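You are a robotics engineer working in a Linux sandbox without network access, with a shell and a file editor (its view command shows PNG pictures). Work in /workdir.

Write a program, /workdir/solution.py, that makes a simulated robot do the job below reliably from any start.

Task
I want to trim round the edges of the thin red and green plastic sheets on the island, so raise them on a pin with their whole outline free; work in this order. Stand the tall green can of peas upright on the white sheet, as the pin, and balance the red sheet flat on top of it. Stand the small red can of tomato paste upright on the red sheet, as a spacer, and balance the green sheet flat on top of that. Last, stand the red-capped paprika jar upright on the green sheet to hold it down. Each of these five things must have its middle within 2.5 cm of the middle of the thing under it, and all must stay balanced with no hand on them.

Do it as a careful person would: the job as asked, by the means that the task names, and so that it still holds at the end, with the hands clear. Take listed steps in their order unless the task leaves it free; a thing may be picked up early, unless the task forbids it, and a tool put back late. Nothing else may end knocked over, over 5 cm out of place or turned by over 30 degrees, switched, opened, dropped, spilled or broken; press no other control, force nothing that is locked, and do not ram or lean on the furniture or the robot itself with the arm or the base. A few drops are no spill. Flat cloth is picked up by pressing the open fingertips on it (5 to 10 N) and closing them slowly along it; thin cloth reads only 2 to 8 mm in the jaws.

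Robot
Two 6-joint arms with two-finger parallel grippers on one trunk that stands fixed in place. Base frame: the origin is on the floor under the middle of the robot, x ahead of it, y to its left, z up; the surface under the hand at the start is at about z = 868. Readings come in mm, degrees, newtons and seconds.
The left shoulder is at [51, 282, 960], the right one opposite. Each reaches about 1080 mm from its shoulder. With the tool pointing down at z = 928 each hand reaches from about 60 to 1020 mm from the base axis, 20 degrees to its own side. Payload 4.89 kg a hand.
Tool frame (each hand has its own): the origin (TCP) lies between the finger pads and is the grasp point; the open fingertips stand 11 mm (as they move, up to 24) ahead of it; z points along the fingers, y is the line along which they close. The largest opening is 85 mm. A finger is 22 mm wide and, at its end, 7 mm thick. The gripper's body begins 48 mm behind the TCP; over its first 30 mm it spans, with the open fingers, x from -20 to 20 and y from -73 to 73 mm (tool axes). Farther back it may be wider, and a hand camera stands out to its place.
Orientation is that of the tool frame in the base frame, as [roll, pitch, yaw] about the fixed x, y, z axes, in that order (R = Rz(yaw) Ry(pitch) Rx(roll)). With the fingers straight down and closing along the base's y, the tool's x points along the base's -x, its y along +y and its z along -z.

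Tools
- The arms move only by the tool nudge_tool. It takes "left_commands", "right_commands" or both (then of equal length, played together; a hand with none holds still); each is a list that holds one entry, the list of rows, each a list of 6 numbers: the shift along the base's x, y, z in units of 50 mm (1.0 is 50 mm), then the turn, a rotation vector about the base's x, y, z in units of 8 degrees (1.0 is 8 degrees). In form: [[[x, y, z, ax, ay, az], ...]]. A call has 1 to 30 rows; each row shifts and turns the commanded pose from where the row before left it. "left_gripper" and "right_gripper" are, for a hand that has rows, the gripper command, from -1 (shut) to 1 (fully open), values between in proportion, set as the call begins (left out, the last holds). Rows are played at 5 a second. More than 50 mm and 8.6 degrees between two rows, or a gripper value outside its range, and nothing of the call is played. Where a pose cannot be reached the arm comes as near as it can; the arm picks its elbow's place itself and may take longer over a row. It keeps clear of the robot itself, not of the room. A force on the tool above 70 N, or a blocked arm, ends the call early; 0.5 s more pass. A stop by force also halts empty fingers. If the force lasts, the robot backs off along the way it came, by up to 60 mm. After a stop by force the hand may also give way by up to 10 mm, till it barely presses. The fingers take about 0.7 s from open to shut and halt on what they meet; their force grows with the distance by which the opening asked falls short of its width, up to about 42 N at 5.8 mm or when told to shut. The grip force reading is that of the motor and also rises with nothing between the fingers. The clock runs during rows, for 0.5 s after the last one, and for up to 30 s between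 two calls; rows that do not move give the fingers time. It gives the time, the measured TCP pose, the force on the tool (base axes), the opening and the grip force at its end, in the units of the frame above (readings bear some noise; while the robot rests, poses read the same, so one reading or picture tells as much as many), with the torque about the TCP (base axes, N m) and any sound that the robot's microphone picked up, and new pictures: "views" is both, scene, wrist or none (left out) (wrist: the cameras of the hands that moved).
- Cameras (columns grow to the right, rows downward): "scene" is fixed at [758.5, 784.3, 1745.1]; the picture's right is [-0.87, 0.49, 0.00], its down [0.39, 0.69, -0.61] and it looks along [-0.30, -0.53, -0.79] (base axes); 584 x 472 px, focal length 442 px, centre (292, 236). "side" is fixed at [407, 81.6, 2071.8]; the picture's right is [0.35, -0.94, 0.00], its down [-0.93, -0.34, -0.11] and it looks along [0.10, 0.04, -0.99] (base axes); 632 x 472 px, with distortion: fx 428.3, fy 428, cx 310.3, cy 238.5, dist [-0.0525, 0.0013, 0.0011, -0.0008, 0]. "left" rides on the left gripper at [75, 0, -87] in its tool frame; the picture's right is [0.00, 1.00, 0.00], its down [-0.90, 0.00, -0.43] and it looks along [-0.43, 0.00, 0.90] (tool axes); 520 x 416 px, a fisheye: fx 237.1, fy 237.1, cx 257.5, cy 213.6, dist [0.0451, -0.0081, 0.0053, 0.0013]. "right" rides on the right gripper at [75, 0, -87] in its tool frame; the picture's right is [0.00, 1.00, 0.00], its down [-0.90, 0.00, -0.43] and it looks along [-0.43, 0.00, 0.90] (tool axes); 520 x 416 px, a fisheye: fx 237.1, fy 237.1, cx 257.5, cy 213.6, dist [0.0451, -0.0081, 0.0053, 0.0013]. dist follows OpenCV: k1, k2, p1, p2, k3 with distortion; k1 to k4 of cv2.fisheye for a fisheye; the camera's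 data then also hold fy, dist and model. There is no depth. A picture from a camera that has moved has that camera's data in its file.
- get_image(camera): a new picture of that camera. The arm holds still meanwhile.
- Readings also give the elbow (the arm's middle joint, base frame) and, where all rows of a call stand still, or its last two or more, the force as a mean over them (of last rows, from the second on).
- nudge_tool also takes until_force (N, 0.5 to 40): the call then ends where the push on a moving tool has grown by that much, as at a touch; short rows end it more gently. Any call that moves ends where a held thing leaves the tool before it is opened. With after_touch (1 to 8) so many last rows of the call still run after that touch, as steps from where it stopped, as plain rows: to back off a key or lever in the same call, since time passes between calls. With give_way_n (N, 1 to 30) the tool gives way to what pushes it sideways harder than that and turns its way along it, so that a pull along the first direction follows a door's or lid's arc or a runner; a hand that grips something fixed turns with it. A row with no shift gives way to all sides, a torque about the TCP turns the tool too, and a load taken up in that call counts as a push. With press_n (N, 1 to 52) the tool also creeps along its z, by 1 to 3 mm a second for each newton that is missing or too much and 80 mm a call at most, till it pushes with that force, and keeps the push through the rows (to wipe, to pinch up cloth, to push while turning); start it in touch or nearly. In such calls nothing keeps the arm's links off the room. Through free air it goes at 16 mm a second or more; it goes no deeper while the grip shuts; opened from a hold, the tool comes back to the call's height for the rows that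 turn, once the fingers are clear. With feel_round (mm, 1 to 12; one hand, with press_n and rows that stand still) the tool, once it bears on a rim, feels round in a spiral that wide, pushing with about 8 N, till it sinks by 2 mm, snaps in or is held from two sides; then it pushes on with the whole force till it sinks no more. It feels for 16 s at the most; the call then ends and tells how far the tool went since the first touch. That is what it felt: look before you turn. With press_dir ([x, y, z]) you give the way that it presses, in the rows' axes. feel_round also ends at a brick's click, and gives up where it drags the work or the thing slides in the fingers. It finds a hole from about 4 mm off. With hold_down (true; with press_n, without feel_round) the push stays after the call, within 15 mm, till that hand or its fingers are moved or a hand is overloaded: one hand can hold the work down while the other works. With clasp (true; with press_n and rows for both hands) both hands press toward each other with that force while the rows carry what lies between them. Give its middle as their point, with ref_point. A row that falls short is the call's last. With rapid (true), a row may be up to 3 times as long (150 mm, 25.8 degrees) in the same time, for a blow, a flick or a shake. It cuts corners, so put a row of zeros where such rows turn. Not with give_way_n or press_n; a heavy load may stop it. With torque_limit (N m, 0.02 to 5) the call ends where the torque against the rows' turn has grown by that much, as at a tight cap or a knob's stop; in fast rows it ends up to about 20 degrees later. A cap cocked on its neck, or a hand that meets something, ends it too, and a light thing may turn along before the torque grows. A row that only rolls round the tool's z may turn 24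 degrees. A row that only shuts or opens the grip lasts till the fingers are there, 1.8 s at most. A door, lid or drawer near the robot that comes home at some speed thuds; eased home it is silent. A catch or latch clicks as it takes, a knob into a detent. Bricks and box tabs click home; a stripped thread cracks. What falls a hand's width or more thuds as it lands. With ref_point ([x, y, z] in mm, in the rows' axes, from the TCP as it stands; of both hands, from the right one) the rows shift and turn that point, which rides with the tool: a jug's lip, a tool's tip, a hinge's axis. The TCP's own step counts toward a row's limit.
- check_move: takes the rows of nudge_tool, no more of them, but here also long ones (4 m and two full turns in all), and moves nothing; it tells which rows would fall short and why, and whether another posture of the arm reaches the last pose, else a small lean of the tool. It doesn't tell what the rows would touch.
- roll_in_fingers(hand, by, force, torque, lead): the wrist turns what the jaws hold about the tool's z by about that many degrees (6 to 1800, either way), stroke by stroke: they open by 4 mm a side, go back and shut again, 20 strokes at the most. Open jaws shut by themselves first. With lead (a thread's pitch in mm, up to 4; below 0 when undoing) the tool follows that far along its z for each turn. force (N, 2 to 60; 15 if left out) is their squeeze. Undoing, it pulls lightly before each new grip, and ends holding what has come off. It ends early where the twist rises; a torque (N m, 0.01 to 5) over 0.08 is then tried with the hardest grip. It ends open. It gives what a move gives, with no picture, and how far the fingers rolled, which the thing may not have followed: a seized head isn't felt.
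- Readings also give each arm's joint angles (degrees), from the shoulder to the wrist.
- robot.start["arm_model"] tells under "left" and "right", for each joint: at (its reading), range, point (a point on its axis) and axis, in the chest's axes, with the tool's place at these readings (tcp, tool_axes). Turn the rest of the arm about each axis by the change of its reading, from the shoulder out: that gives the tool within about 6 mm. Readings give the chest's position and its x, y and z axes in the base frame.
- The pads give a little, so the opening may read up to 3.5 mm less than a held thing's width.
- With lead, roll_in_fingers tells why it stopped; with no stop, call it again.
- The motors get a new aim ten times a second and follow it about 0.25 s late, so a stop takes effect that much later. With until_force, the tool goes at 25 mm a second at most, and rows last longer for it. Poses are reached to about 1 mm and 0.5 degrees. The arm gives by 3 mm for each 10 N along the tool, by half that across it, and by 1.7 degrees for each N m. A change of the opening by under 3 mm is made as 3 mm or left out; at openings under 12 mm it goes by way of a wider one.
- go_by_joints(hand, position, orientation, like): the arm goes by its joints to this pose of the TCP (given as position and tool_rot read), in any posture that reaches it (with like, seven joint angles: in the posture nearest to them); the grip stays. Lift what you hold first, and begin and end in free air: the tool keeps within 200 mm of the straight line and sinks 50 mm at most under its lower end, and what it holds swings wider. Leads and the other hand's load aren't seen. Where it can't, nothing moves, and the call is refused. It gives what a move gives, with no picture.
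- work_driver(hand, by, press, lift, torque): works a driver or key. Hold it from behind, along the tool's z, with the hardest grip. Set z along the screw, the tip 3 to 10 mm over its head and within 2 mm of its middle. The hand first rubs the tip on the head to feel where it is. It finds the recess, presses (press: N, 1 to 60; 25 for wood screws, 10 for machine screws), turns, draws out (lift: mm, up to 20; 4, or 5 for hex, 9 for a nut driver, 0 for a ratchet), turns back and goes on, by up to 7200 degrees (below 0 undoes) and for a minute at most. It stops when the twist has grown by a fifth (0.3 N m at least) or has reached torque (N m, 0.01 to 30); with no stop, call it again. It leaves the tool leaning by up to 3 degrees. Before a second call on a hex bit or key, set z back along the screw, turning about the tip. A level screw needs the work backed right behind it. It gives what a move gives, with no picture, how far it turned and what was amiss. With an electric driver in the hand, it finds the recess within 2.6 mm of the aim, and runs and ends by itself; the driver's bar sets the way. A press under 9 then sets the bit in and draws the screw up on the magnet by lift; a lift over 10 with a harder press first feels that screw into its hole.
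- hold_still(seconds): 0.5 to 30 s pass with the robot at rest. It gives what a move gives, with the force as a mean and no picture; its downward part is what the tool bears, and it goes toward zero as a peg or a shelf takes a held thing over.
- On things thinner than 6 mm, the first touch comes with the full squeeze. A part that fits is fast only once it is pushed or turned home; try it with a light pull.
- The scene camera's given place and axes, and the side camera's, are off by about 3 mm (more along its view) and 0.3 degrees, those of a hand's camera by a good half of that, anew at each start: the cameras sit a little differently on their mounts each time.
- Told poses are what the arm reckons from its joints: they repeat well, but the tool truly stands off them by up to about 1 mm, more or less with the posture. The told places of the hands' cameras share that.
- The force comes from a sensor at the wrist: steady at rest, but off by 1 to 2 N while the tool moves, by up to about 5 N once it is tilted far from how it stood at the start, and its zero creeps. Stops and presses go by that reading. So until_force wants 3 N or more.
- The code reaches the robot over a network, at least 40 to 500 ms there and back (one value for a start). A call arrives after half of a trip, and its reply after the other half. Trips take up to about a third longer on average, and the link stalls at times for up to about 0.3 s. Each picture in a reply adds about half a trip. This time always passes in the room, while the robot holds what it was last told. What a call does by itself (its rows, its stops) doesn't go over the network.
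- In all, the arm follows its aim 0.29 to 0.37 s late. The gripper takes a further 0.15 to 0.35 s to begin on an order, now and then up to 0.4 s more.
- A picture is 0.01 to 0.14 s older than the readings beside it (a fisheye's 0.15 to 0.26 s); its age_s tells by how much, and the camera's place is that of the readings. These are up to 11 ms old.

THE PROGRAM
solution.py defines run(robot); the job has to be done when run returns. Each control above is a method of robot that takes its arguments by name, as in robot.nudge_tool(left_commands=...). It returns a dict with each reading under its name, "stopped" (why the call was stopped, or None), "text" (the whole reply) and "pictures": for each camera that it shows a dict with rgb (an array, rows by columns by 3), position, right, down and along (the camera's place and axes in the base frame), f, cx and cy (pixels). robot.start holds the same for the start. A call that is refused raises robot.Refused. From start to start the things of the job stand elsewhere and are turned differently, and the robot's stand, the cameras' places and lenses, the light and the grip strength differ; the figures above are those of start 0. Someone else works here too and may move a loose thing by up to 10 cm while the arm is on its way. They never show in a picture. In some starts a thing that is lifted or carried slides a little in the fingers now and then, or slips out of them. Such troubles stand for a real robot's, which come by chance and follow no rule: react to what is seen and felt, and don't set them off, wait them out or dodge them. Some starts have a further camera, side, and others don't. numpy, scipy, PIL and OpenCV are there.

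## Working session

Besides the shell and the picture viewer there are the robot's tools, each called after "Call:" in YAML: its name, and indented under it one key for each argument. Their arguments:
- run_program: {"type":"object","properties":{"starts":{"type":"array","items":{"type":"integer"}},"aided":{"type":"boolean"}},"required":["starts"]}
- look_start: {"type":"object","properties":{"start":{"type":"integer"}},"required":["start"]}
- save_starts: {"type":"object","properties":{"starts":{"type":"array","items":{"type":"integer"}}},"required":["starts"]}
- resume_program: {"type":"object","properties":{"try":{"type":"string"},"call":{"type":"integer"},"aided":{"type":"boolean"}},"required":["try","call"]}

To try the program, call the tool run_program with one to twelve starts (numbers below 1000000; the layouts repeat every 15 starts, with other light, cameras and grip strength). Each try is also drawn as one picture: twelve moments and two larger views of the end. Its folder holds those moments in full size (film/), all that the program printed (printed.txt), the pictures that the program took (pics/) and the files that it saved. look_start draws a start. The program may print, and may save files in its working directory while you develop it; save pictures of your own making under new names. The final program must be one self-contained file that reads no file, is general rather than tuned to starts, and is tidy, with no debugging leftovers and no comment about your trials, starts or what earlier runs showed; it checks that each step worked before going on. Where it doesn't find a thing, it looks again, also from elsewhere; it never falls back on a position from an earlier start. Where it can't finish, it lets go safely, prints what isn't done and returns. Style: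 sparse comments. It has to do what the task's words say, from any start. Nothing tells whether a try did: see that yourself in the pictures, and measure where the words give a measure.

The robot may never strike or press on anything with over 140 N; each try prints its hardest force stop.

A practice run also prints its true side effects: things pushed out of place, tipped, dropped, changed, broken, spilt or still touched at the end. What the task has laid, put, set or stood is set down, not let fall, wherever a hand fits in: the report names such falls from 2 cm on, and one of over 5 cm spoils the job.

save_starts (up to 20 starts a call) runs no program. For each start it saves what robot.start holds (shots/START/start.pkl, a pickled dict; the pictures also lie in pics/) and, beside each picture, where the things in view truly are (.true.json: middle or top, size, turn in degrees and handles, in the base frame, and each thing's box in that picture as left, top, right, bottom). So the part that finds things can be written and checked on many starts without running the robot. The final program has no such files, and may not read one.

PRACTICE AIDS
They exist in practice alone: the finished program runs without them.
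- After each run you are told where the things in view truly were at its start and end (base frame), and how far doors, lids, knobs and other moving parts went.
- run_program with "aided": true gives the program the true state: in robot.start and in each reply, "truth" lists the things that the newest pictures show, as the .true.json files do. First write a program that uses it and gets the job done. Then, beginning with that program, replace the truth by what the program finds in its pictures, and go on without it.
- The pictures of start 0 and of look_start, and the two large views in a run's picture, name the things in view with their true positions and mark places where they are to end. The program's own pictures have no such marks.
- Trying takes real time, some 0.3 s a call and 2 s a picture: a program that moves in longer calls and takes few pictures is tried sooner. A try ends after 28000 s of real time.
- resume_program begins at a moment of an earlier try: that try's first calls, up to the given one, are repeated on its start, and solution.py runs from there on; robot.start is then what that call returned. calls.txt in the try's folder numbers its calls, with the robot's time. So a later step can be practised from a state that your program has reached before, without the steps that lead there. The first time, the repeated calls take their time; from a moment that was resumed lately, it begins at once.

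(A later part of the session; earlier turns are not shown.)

View /tmp/m_scene.png

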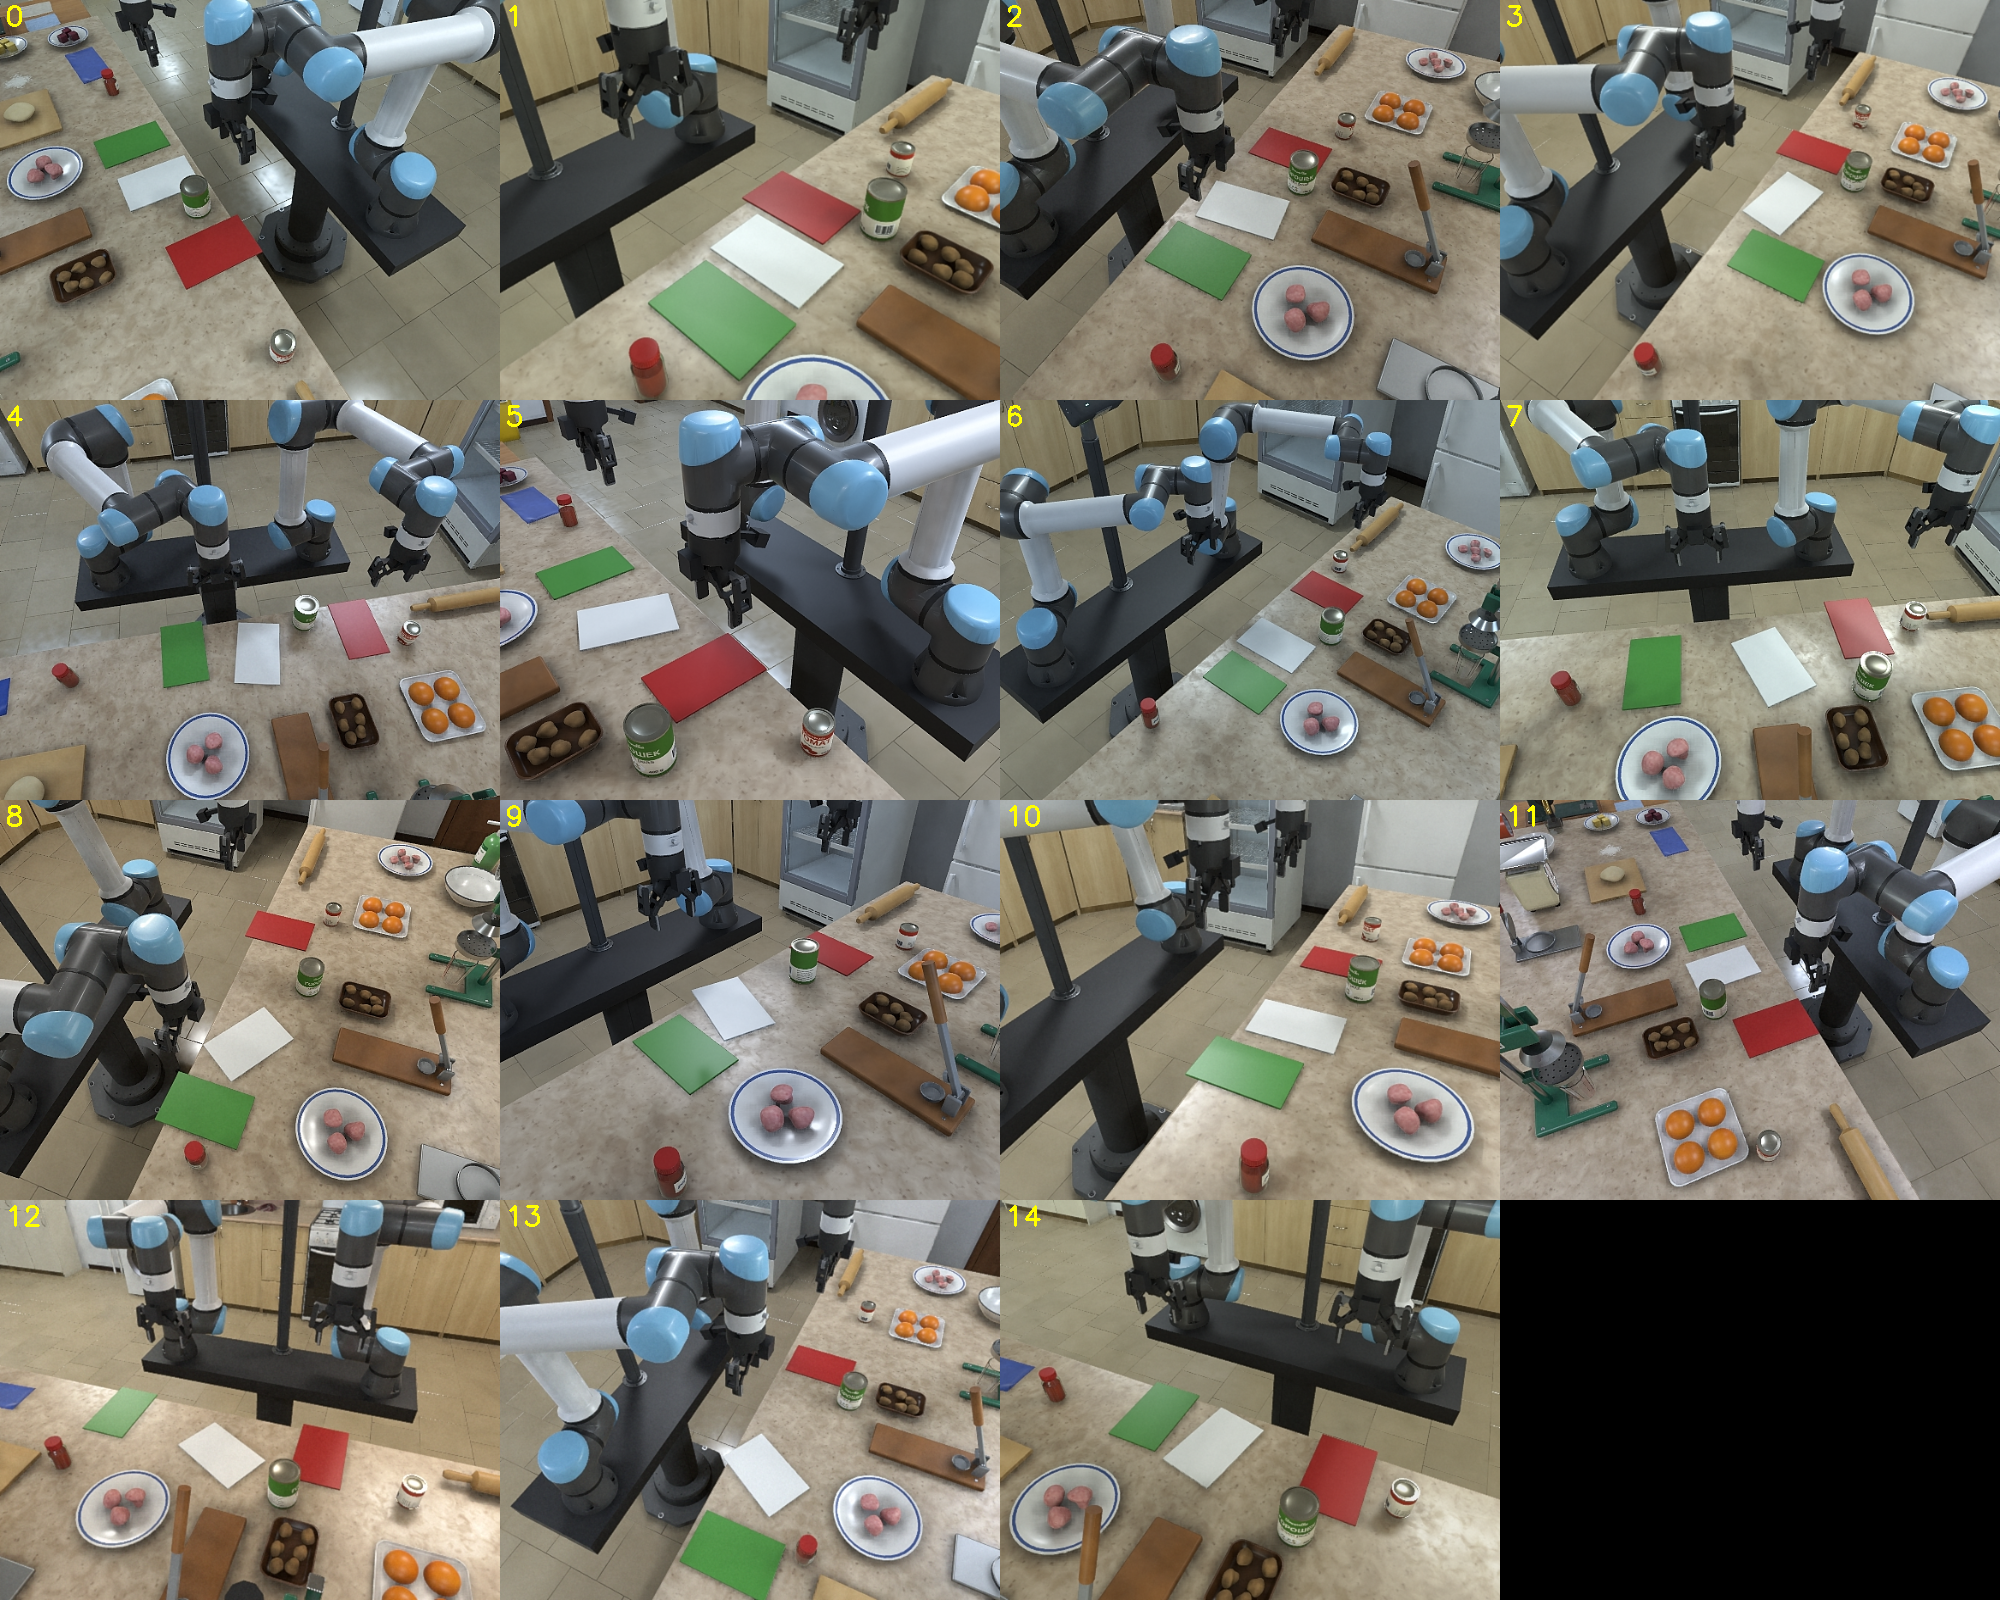

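View /tmp/m_side.png

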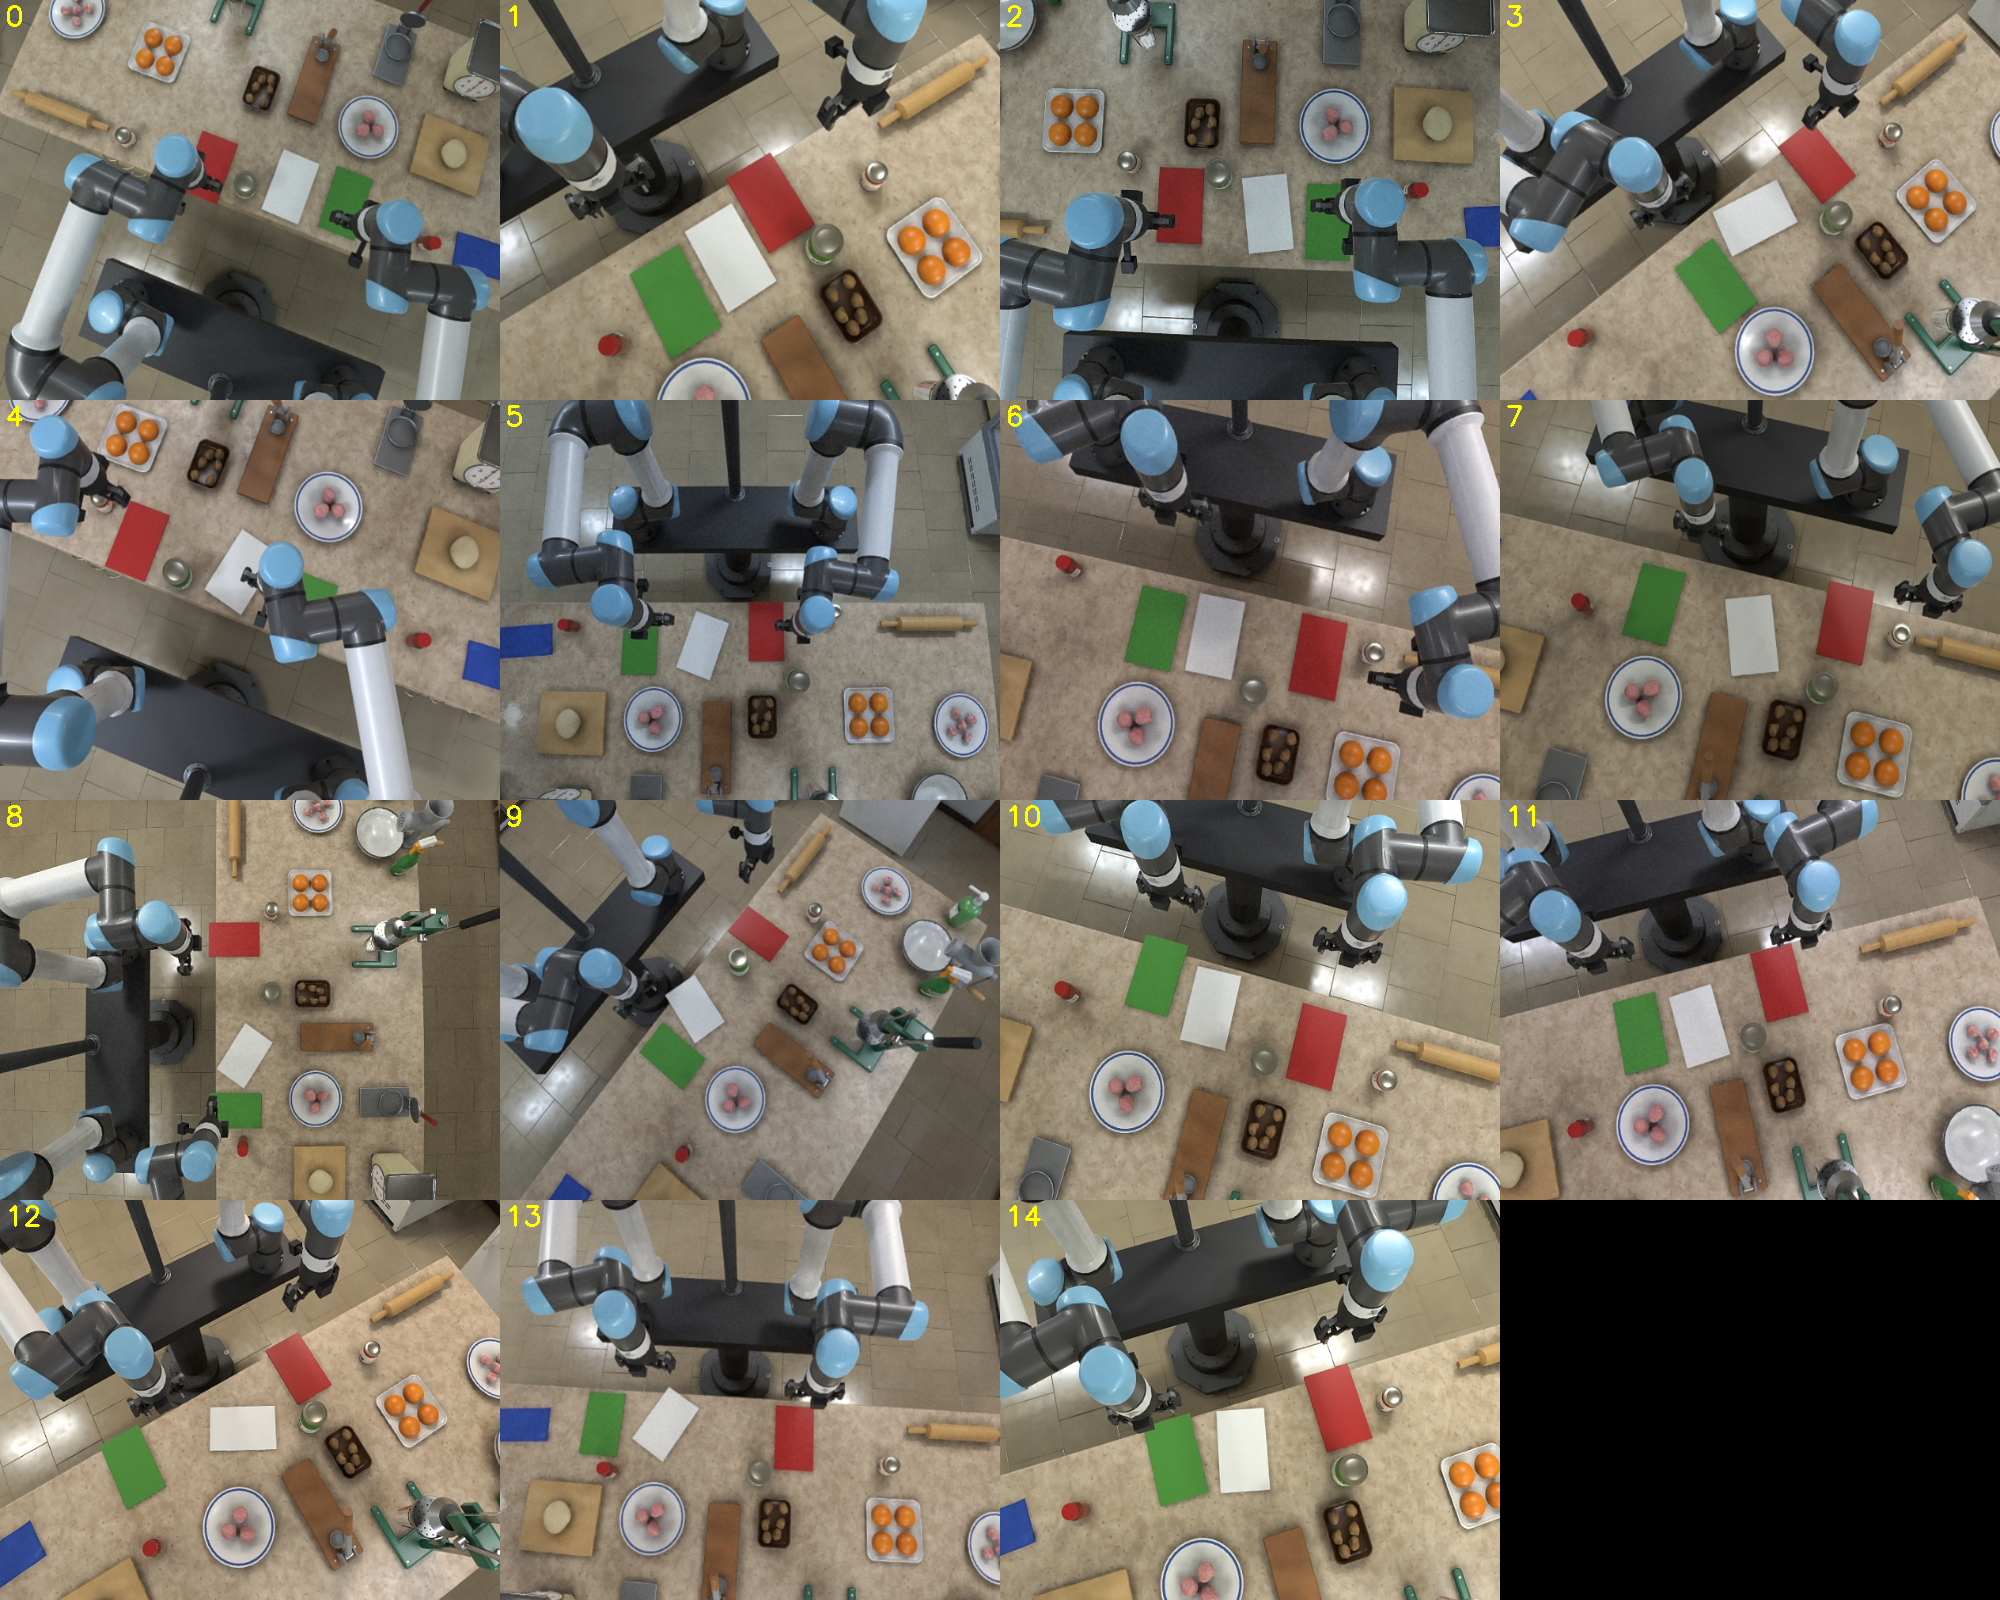

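View /tmp/m_left.png

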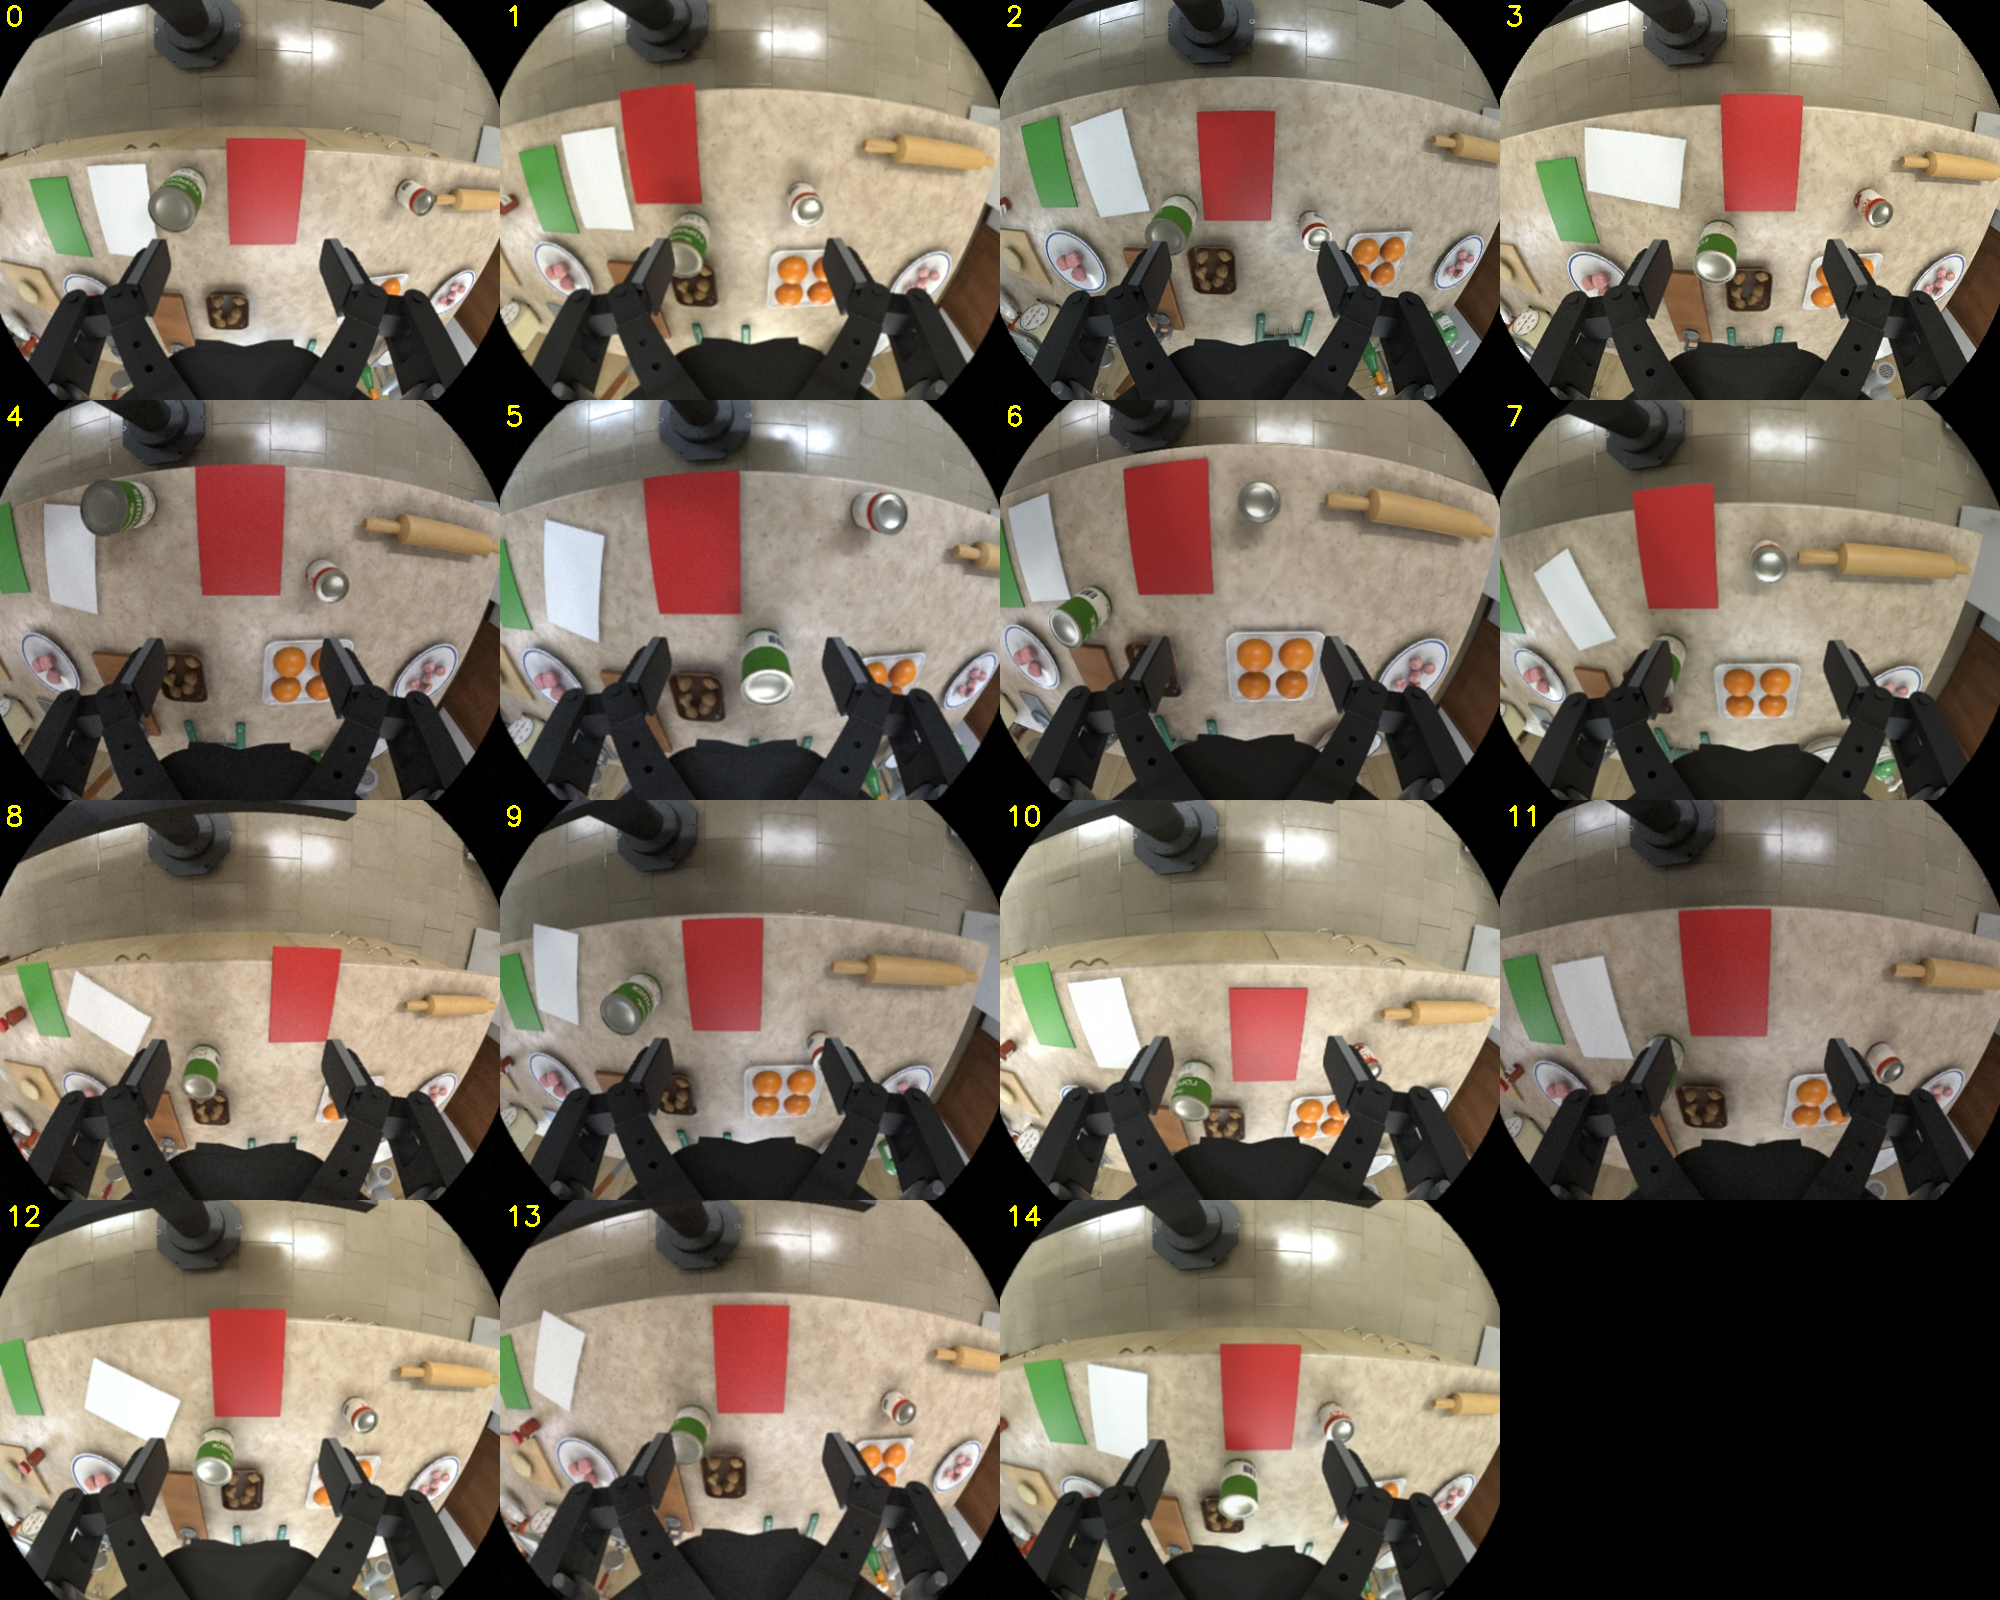

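```bash
mkdir -p /workdir/dev; cd /workdir; cat > dev/geo.py <<'EOF'
import numpy as np, cv2, pickle, json, glob
from scipy.spatial.transform import Rotation as Rot
def project(p, pts):
    pts=np.asarray(pts,float); d=pts-np.asarray(p['position'])
    x,y,z=d@np.asarray(p['right']),d@np.asarray(p['down']),d@np.asarray(p['along'])
    k=p.get('dist'); m=p.get('model')
    if m=='fisheye':
        r=np.hypot(x,y)+1e-9; t=np.arctan2(r,z); t2=t*t
        s=t*(1+t2*(k[0]+t2*(k[1]+t2*(k[2]+t2*k[3]))))/r
        u,v=x*s,y*s
    else:
        z=np.maximum(z,1e-3); u,v=x/z,y/z
        if k is not None:
            r2=np.minimum(u*u+v*v,2); g=1+r2*(k[0]+r2*(k[1]+r2*k[4]))
            u,v=u*g+2*k[2]*u*v+k[3]*(r2+2*u*u), v*g+k[2]*(r2+2*v*v)+2*k[3]*u*v
    return np.stack([p['cx']+p['f']*u,p['cy']+p.get('fy',p['f'])*v],-1)
def ortho(p,z,x0,x1,y0,y1,res=2):
    X,Y=np.meshgrid(np.arange(x1,x0,-res),np.arange(y1,y0,-res),indexing='ij')
    uv=project(p,np.stack([X,Y,np.full(X.shape,z)],-1)).astype(np.float32)
    return cv2.remap(p['rgb'],uv[...,0],uv[...,1],cv2.INTER_LINEAR)
def load(s): return pickle.load(open(f'/workdir/shots/{s}/start.pkl','rb'))
def truth(s):
    seen={}
    for f in glob.glob(f'/workdir/shots/{s}/pics/*.true.json'):
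        for t in json.load(open(f))['things']: seen[tuple(t['centre'])]=t
    return list(seen.values())
def loadpic(path):
    p=json.load(open(path.replace('.png','.json'))); p['rgb']=cv2.imread(path)[...,::-1].copy(); return p
EOF
python3 - <<'EOF'
import sys; sys.path.insert(0,'dev')
from geo import *
d=load(2)
a=ortho(d['pictures']['side'],797,-300,600,-700,700)
d5=load(5)
b=ortho(d5['pictures']['side'],797,-300,600,-700,700)
for im in (a,b):
    for x in range(-300,600,100): cv2.line(im,(0,(600-x)//2),(700,(600-x)//2),(255,255,0),1); cv2.putText(im,str(x),(0,(600-x)//2),0,.4,(255,0,0))
c=ortho(d['pictures']['left'],868,300,1200,-700,700)
e=ortho(load(0)['pictures']['left'],868,300,1200,-700,700)
cv2.imwrite('/tmp/o.png',np.vstack([np.hstack([a,b]),np.hstack([c,e])])[...,::-1])
EOF
```

```text
(no output)
```

View /tmp/o.png

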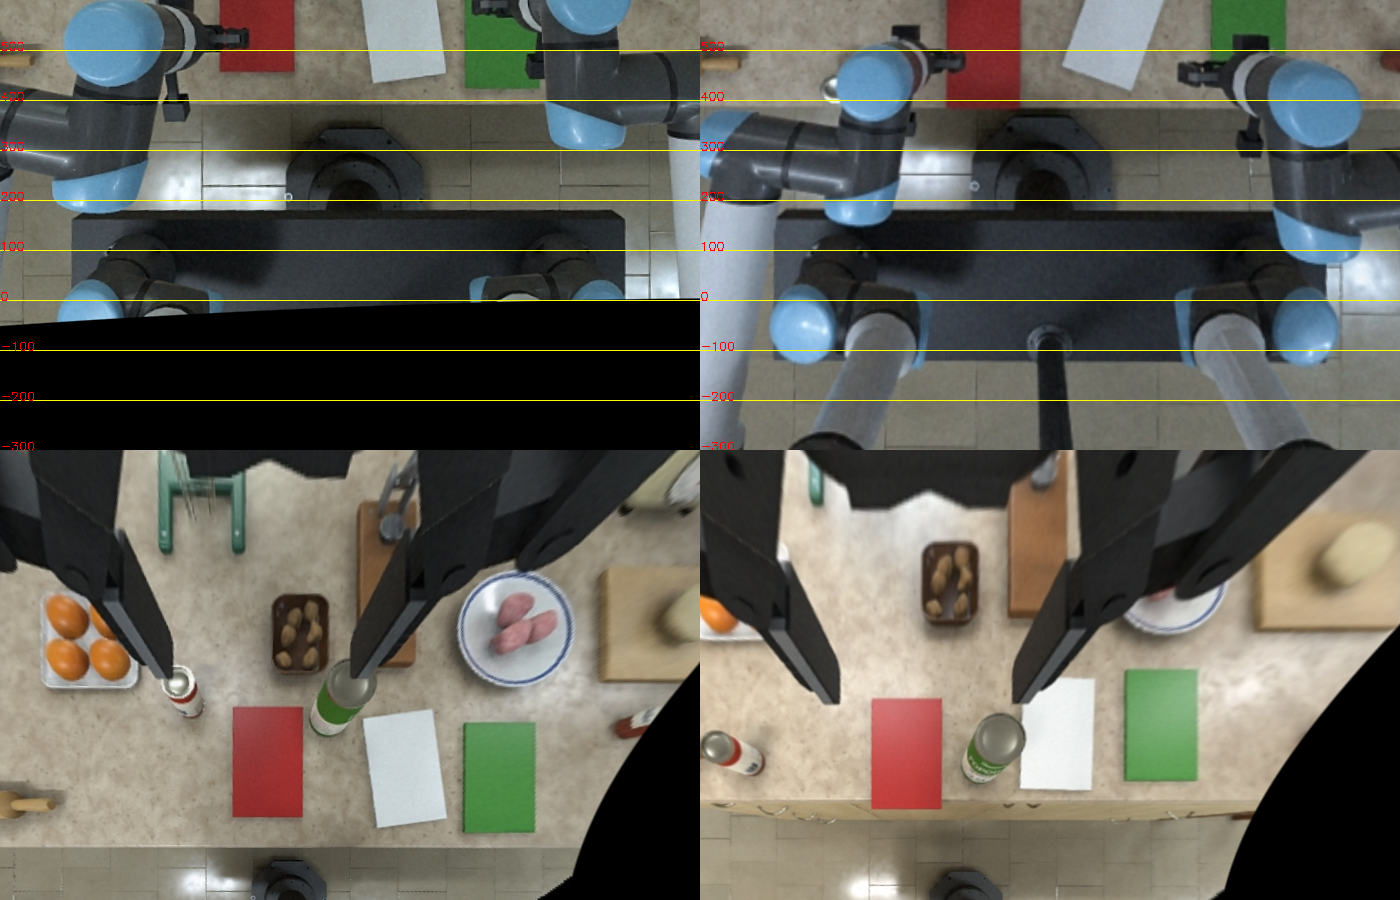

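```bash
cd /workdir; cat > dev/kin.py <<'EOF'
import numpy as np
from scipy.spatial.transform import Rotation as Rot
from scipy.optimize import least_squares
from geo import load
class Arm:
    def __init__(s,st,side):
        m=st['arm_model'][side]; s.at=np.array(m['at']); s.rng=np.array(m['range'])
        o=np.array(st['chest position'])
        s.P=np.array(m['point'])+o; s.A=np.array(m['axis']); s.tcp=np.array(m['tcp'])+o; s.R=np.array(m['tool_axes']).T
    def fk(s,q):
        R=np.eye(3); t=np.zeros(3); pts=[];ax=[]
        for i in range(7):
            pts.append(R@s.P[i]+t); ax.append(R@s.A[i])
            if i==2: continue
            Ri=Rot.from_rotvec(s.A[i]*np.radians(q[i]-s.at[i])).as_matrix()
            t=R@(s.P[i]-Ri@s.P[i])+t; R=R@Ri
        return R@s.tcp+t,R@s.R,np.array(pts),np.array(ax)
    def ik(s,p,R,q0):
        q=np.array(q0,float); idx=[0,1,3,4,5,6]
        for _ in range(60):
            P,Q,pts,ax=s.fk(q)
            e=np.r_[(p-P)/300,Rot.from_matrix(R@Q.T).as_rotvec()]
            if np.linalg.norm(e)<1e-4: return q
            J=np.vstack([np.cross(ax[idx],P-pts[idx]).T/300,ax[idx].T])
            dq=np.linalg.solve(J.T@J+1e-4*np.eye(6),J.T@e); dq*=min(1,.4/np.abs(dq).max())
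            q[idx]+=np.degrees(dq)
        return None
    def all(s,p,R):
        out=[]; rs=np.random.RandomState(0)
        for _ in range(40):
            q=s.ik(p,R,rs.uniform(s.rng[:,0],s.rng[:,1]))
            if q is None: continue
            mid=s.rng.mean(1); q=(q-mid+180)%360-180+mid
            if (q<s.rng[:,0]-1e-6).any() or (q>s.rng[:,1]+1e-6).any(): continue
            if not any(np.abs(q-o).max()<2 for o in out): out.append(q)
        return out
def level(yaw,up):
    z=np.array([np.cos(np.radians(yaw)),np.sin(np.radians(yaw)),0]); y=np.array([0,0,up*1.]); return np.column_stack([np.cross(y,z),y,z])
EOF
cd dev; python3 - <<'EOF'
from kin import *
np.set_printoptions(precision=0,suppress=True,linewidth=200)
st=load(0); L=Arm(st,'left'); Rr=Arm(st,'right')
print(L.fk(L.at)[:2])
for name,arm in (('L',L),('R',Rr)):
  for p in ([350,350,871],[350,130,871],[450,430,871]):
    for yaw in (-60,-30,0,30,60):
        for q in arm.all(np.array(p,float),level(yaw,1)):
            pts=arm.fk(q)[2]
            print(name,p,yaw,q,'elbow',pts[3],'w1',pts[4],'w1b',pts[5],'w2',pts[6])
EOF
```

```text
(array([ 498.,  257., 1178.]), array([[-1.,  0., -0.],
       [ 0.,  1., -0.],
       [ 0., -0., -1.]]))
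L [350, 350, 871] -60 [-77.  19.   0. 156.  85.  47.  90.] elbow [  98.  554. 1361.] w1 [105. 588. 971.] w1b [229. 560. 971.] w2 [279. 473. 871.]
L [350, 350, 871] -60 [-77.  73.   0. 144. -54. -47. -90.] elbow [ 157.  814. 1087.] w1 [105. 588. 771.] w1b [229. 560. 771.] w2 [279. 473. 871.]
L [350, 350, 871] 30 [ 27.  75.   0. 145. -50. 147. -90.] elbow [ 422.  228. 1071.] w1 [198. 342. 771.] w1b [140. 229. 771.] w2 [227. 279. 871.]
L [350, 350, 871] 30 [  27.   19.    0.  158.   87. -147.   90.] elbow [ 179.  352. 1362.] w1 [198. 342. 971.] w1b [140. 229. 971.] w2 [227. 279. 871.]
L [350, 130, 871] -60 [-20.  79.   0. 148. -43.  10. -90.] elbow [ 454.  558. 1038.] w1 [185. 459. 771.] w1b [229. 340. 771.] w2 [279. 253. 871.]
L [350, 130, 871] -60 [-20.  19.   0. 162.  91. -10.  90.] elbow [ 189.  460. 1363.] w1 [185. 459. 971.] w1b [229. 340. 971.] w2 [279. 253. 871.]
L [350, 130, 871] -30 [ 19.  79.   0. 148. -43.  79. -90.] elbow [ 453.  278. 1038.] w1 [181. 371. 771.] w1b [140. 251. 771.] w2 [227. 201. 871.]
L [350, 130, 871] -30 [ 19.  19.   0. 162.  91. -79.  90.] elbow [ 185.  370. 1363.] w1 [181. 371. 971.] w1b [140. 251. 971.] w2 [227. 201. 871.]
L [350, 130, 871] 0 [  54.   23.    0.  143.   76. -143.   90.] elbow [ 153.  282. 1351.] w1 [210. 206. 971.] w1b [108. 130. 971.] w2 [208. 130. 871.]
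L [350, 130, 871] 60 [ 57.  40.   0. 103.  53. 153.  90.] elbow [ 205.  187. 1284.] w1 [335. -10. 971.] w1b [229. -80. 971.] w2 [279.   7. 871.]
L [350, 130, 871] 60 [  57.   65.    0.   97.  251. -153.  -90.] elbow [ 265.   96. 1142.] w1 [335. -10. 771.] w1b [229. -80. 771.] w2 [279.   7. 871.]
L [450, 430, 871] -60 [-62.  26.   0. 134.  70.  32.  90.] elbow [ 155.  584. 1340.] w1 [217. 699. 971.] w1b [329. 640. 971.] w2 [379. 553. 871.]
L [450, 430, 871] -30 [-73.  19.   0. 155.  84.  13.  90.] elbow [ 108.  552. 1361.] w1 [119. 588. 971.] w1b [240. 551. 971.] w2 [327. 501. 871.]
L [450, 430, 871] -30 [-73.  72.   0. 143. -55. -13. -90.] elbow [ 185.  804. 1091.] w1 [119. 588. 771.] w1b [240. 551. 771.] w2 [327. 501. 871.]
L [450, 430, 871] 0 [-68.  95.   0. 152. -23.  22. -90.] elbow [222. 812. 926.] w1 [ 90. 477. 771.] w1b [208. 430. 771.] w2 [308. 430. 871.]
L [450, 430, 871] 30 [ -8.  74.   0. 145. -51. 112. -90.] elbow [ 466.  467. 1078.] w1 [224. 435. 771.] w1b [240. 309. 771.] w2 [327. 359. 871.]
L [450, 430, 871] 30 [  -8.   19.    0.  157.   86. -112.   90.] elbow [ 197.  431. 1362.] w1 [224. 435. 971.] w1b [240. 309. 971.] w2 [327. 359. 871.]
L [450, 430, 871] 60 [  13.   26.    0.  136.   72. -163.   90.] elbow [ 237.  372. 1343.] w1 [358. 344. 971.] w1b [329. 220. 971.] w2 [379. 307. 871.]
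R [350, 350, 871] 0 [ 76.  88.   0.  33. 211. 166.  90.] elbow [153.  -5. 975.] w1 [231. 320. 771.] w1b [108. 350. 771.] w2 [208. 350. 871.]
R [350, 350, 871] 0 [  76.   68.    0.   43.   22. -166.  -90.] elbow [ 146.  -34. 1116.] w1 [231. 320. 971.] w1b [108. 350. 971.] w2 [208. 350. 871.]
R [350, 350, 871] 30 [ 71.  73.   0.  71. 233. 131.  90.] elbow [ 185.  -33. 1086.] w1 [261. 188. 771.] w1b [140. 229. 771.] w2 [227. 279. 871.]
R [350, 350, 871] 30 [  71.   52.    0.   77.   39. -131.  -90.] elbow [ 162.  -99. 1219.] w1 [261. 188. 971.] w1b [140. 229. 971.] w2 [227. 279. 871.]
R [350, 350, 871] 60 [ 60.  68.   0.  86. 243.  90.  90.] elbow [ 251.  -76. 1121.] w1 [339.  77. 771.] w1b [229. 140. 771.] w2 [279. 227. 871.]
R [350, 350, 871] 60 [ 60.  45.   0.  92.  47. -90. -90.] elbow [ 205. -154. 1258.] w1 [339.  77. 971.] w1b [229. 140. 971.] w2 [279. 227. 871.]
R [350, 130, 871] -60 [ 68.  70.   0.  41.  20. 142. -90.] elbow [ 206.  -49. 1107.] w1 [346. 291. 971.] w1b [229. 340. 971.] w2 [279. 253. 871.]
R [350, 130, 871] -60 [  68.   89.    0.   30.  209. -142.   90.] elbow [216. -24. 964.] w1 [346. 291. 771.] w1b [229. 340. 771.] w2 [279. 253. 871.]
R [350, 130, 871] -30 [  72.   75.    0.   65.  230. -168.   90.] elbow [ 182.  -28. 1071.] w1 [261. 211. 771.] w1b [140. 251. 771.] w2 [227. 201. 871.]
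R [350, 130, 871] -30 [ 72.  55.   0.  72.  37. 168. -90.] elbow [ 162.  -88. 1205.] w1 [261. 211. 971.] w1b [140. 251. 971.] w2 [227. 201. 871.]
R [350, 130, 871] 0 [ 71.  66.   0.  92. 248. 161.  90.] elbow [ 180.  -51. 1134.] w1 [228.  89. 771.] w1b [108. 130. 771.] w2 [208. 130. 871.]
R [350, 130, 871] 0 [  71.   42.    0.   98.   51. -161.  -90.] elbow [ 147. -147. 1274.] w1 [228.  89. 971.] w1b [108. 130. 971.] w2 [208. 130. 871.]
R [350, 130, 871] 30 [ 61.  62.   0. 112. 264. 121.  90.] elbow [ 233.  -88. 1161.] w1 [252. -52. 771.] w1b [140.   9. 771.] w2 [227.  59. 871.]
R [350, 130, 871] 30 [  61.   33.    0.  119.   62. -121.  -90.] elbow [ 164. -214. 1317.] w1 [252. -52. 971.] w1b [140.   9. 971.] w2 [227.  59. 871.]
R [350, 130, 871] 60 [ 43.  61.   0. 121. 273.  73.  90.] elbow [ 329. -160. 1163.] w1 [ 315. -173.  771.] w1b [229. -80. 771.] w2 [279.   7. 871.]
R [350, 130, 871] 60 [ 43.  29.   0. 129.  67. -73. -90.] elbow [ 205. -276. 1333.] w1 [ 315. -173.  971.] w1b [229. -80. 971.] w2 [279.   7. 871.]
R [450, 430, 871] 30 [ 66.  84.   0.  42. 216. 126.  90.] elbow [ 227.  -31. 1003.] w1 [356. 257. 771.] w1b [240. 309. 771.] w2 [327. 359. 871.]
R [450, 430, 871] 30 [  66.   65.    0.   51.   26. -126.  -90.] elbow [ 211.  -66. 1140.] w1 [356. 257. 971.] w1b [240. 309. 971.] w2 [327. 359. 871.]
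R [450, 430, 871] 60 [ 56.  77.   0.  60. 227.  86.  90.] elbow [ 285.  -73. 1057.] w1 [434. 150. 771.] w1b [329. 220. 771.] w2 [379. 307. 871.]
R [450, 430, 871] 60 [ 56.  57.   0.  67.  34. -86. -90.] elbow [ 253. -120. 1191.] w1 [434. 150. 971.] w1b [329. 220. 971.] w2 [379. 307. 871.]
```

```bash
cd /workdir; cat > dev/explib.py <<'EOF'
import numpy as np
from scipy.spatial.transform import Rotation as Rot
np.set_printoptions(precision=2,suppress=True,linewidth=200)
def down(yaw=0): return Rot.from_euler('z',yaw,degrees=True).as_matrix()@np.diag([-1.,1,-1])
def level(yaw,up):
    z=np.array([np.cos(np.radians(yaw)),np.sin(np.radians(yaw)),0]); y=np.array([0,0,up*1.]); return np.column_stack([np.cross(y,z),y,z])
class B:
    def __init__(s,robot): s.r=robot; s.st=robot.start; s.T=robot.start.get('truth')
    def p(s,h): return np.array(s.st[h+'_position'],float)
    def R(s,h): return Rot.from_euler('xyz',s.st[h+'_tool_rot'],degrees=True).as_matrix()
    def show(s,h,tag=''):
        t=s.st; print(tag,h,'t',t['clock'],'p',t[h+'_position'],'r',t[h+'_tool_rot'],'F',t[h+'_ft_force'],'T',t[h+'_ft_torque'],'w',t[h+'_gripper_width'],t[h+'_gripper_force'],'stop',t['stopped'])
    def rows(s,h,p,R,step):
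        d=np.array(p,float)-s.p(h); w=Rot.from_matrix(R@s.R(h).T).as_rotvec(degrees=True) if R is not None else np.zeros(3)
        n=max(1,int(np.ceil(max(np.linalg.norm(d)/step,np.linalg.norm(w)/7))))
        return [list(np.r_[d/n/50,w/n/8])]*n
    def go(s,h,p,R=None,g=None,step=40,tag='',**kw):
        rows=s.rows(h,p,R,step)
        for i in range(0,len(rows),30):
            a={h+'_commands':[rows[i:i+30]],**kw}
            if g is not None: a[h+'_gripper']=g
            s.st=s.r.nudge_tool(**a)
            if s.st['stopped']: break
        s.show(h,tag)
    def grip(s,h,g,n=4,tag=''):
        s.st=s.r.nudge_tool(**{h+'_commands':[[[0]*6]*n],h+'_gripper':g}); s.show(h,tag)
    def look(s,c,names=('tin','pot stand','spice jar')):
        o=s.r.get_image(camera=c); s.T=o.get('truth')
        for t in s.T or []:
            if t['name'] in names: print('    ',c,t['name'],t['centre'],t['yaw'],t['tilt'],t['foot_top_z'])
        return o
    def joints(s,h,p,R,like=None):
        e=Rot.from_matrix(R).as_euler('xyz',degrees=True)
        a=dict(hand=h,position=[float(v) for v in p],orientation=[float(v) for v in e])
        if like is not None: a['like']=like
        s.st=s.r.go_by_joints(**a); s.show(h,'joints'); print(s.st[h+'_joint angles'])
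EOF
cat > dev/e1.py <<'EOF'
def run(robot):
    b=B(robot); print(robot.start['truth'][0])
    L,Rr='left','right'
    b.go(L,[570,147,1040],down(),tag='hover'); o=b.look(L); print(o.keys()); print(o['text'])
    b.go(L,[570,147,956],down(),step=25)
    b.grip(L,-1,tag='grip'); print(b.st['text'])
    b.go(L,[570,147,986],step=15,tag='lift'); b.look(L)
    b.go(L,[631,-4,986],down(),step=25); b.look(L)
    b.go(L,[631,-4,970],down(),step=10)
    b.go(L,[631,-4,955],step=2,until_force=3,tag='touch'); print(b.st['text'])
    b.grip(L,1,tag='open')
    b.go(L,[631,-4,1050],down()); b.look(L)
    b.go(Rr,[480,-400,1200],down())
    b.go(L,[560,293,1060],down()); b.look(L)
    b.go(L,[612,293,900],down())
    b.go(L,[612,293,875],step=2,until_force=5,tag='touch')
    b.grip(L,1,tag='rest')
    b.st=robot.nudge_tool(left_commands=[[[-0.1,0,0,0,0,0]]*11],press_n=10); b.show(L,'drag'); print(b.st['text']); b.look(L)
    b.go(L,b.p(L)+[0,0,60],down())
    b.go(L,[500,400,1100],down()); b.look(L)
    c=np.array([t['centre'] for t in b.T if t['name']=='pot stand' and abs(t['centre'][1]-293)<30][0])
    R=level(45,1); d=R[:,2]; g=c+[-85,-55,0]
    try: b.joints(Rr,[450,-100,1150],R,like=[43,29,0,110,60,-90,-90])
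    except robot.Refused as e: print('refused',e); return
    b.look('scene',())
    pre=g-70*d
    print(robot.check_move(right_commands=[b.rows(Rr,pre,R,1000)])['text'])
    b.go(Rr,[pre[0],pre[1]-100,1050],R,g=0.2)
    b.go(Rr,pre,R); print(b.st['right_joint angles']); b.look(Rr); b.look('scene',())
    b.go(Rr,g,R,step=10,until_force=6); b.look(Rr); b.look(L)
    b.grip(Rr,-1,tag='grip'); b.look(L)
    b.go(Rr,g+[0,0,20],step=5,tag='lift'); b.look(L); b.look(Rr); b.look('scene',())
    b.go(Rr,g+[60,0,135],R,step=20,tag='lift'); b.look(L)
    t=g-c+[631,-4,1005]
    b.go(Rr,t,R,step=20); b.go(L,[580,60,1200],down()); b.look(L); b.look(Rr)
    for i in range(10):
        b.go(Rr,t-[0,0,8+i*1.5],R,tag='lower')
    b.look(L); b.look(Rr)
    b.grip(Rr,0,tag='open'); b.look(L); b.look(Rr)
    b.go(Rr,b.p(Rr)-90*d,R,step=15); b.look(L); b.look(Rr)
EOF
cat dev/explib.py dev/e1.py > solution.py
```

```text
(no output)
```

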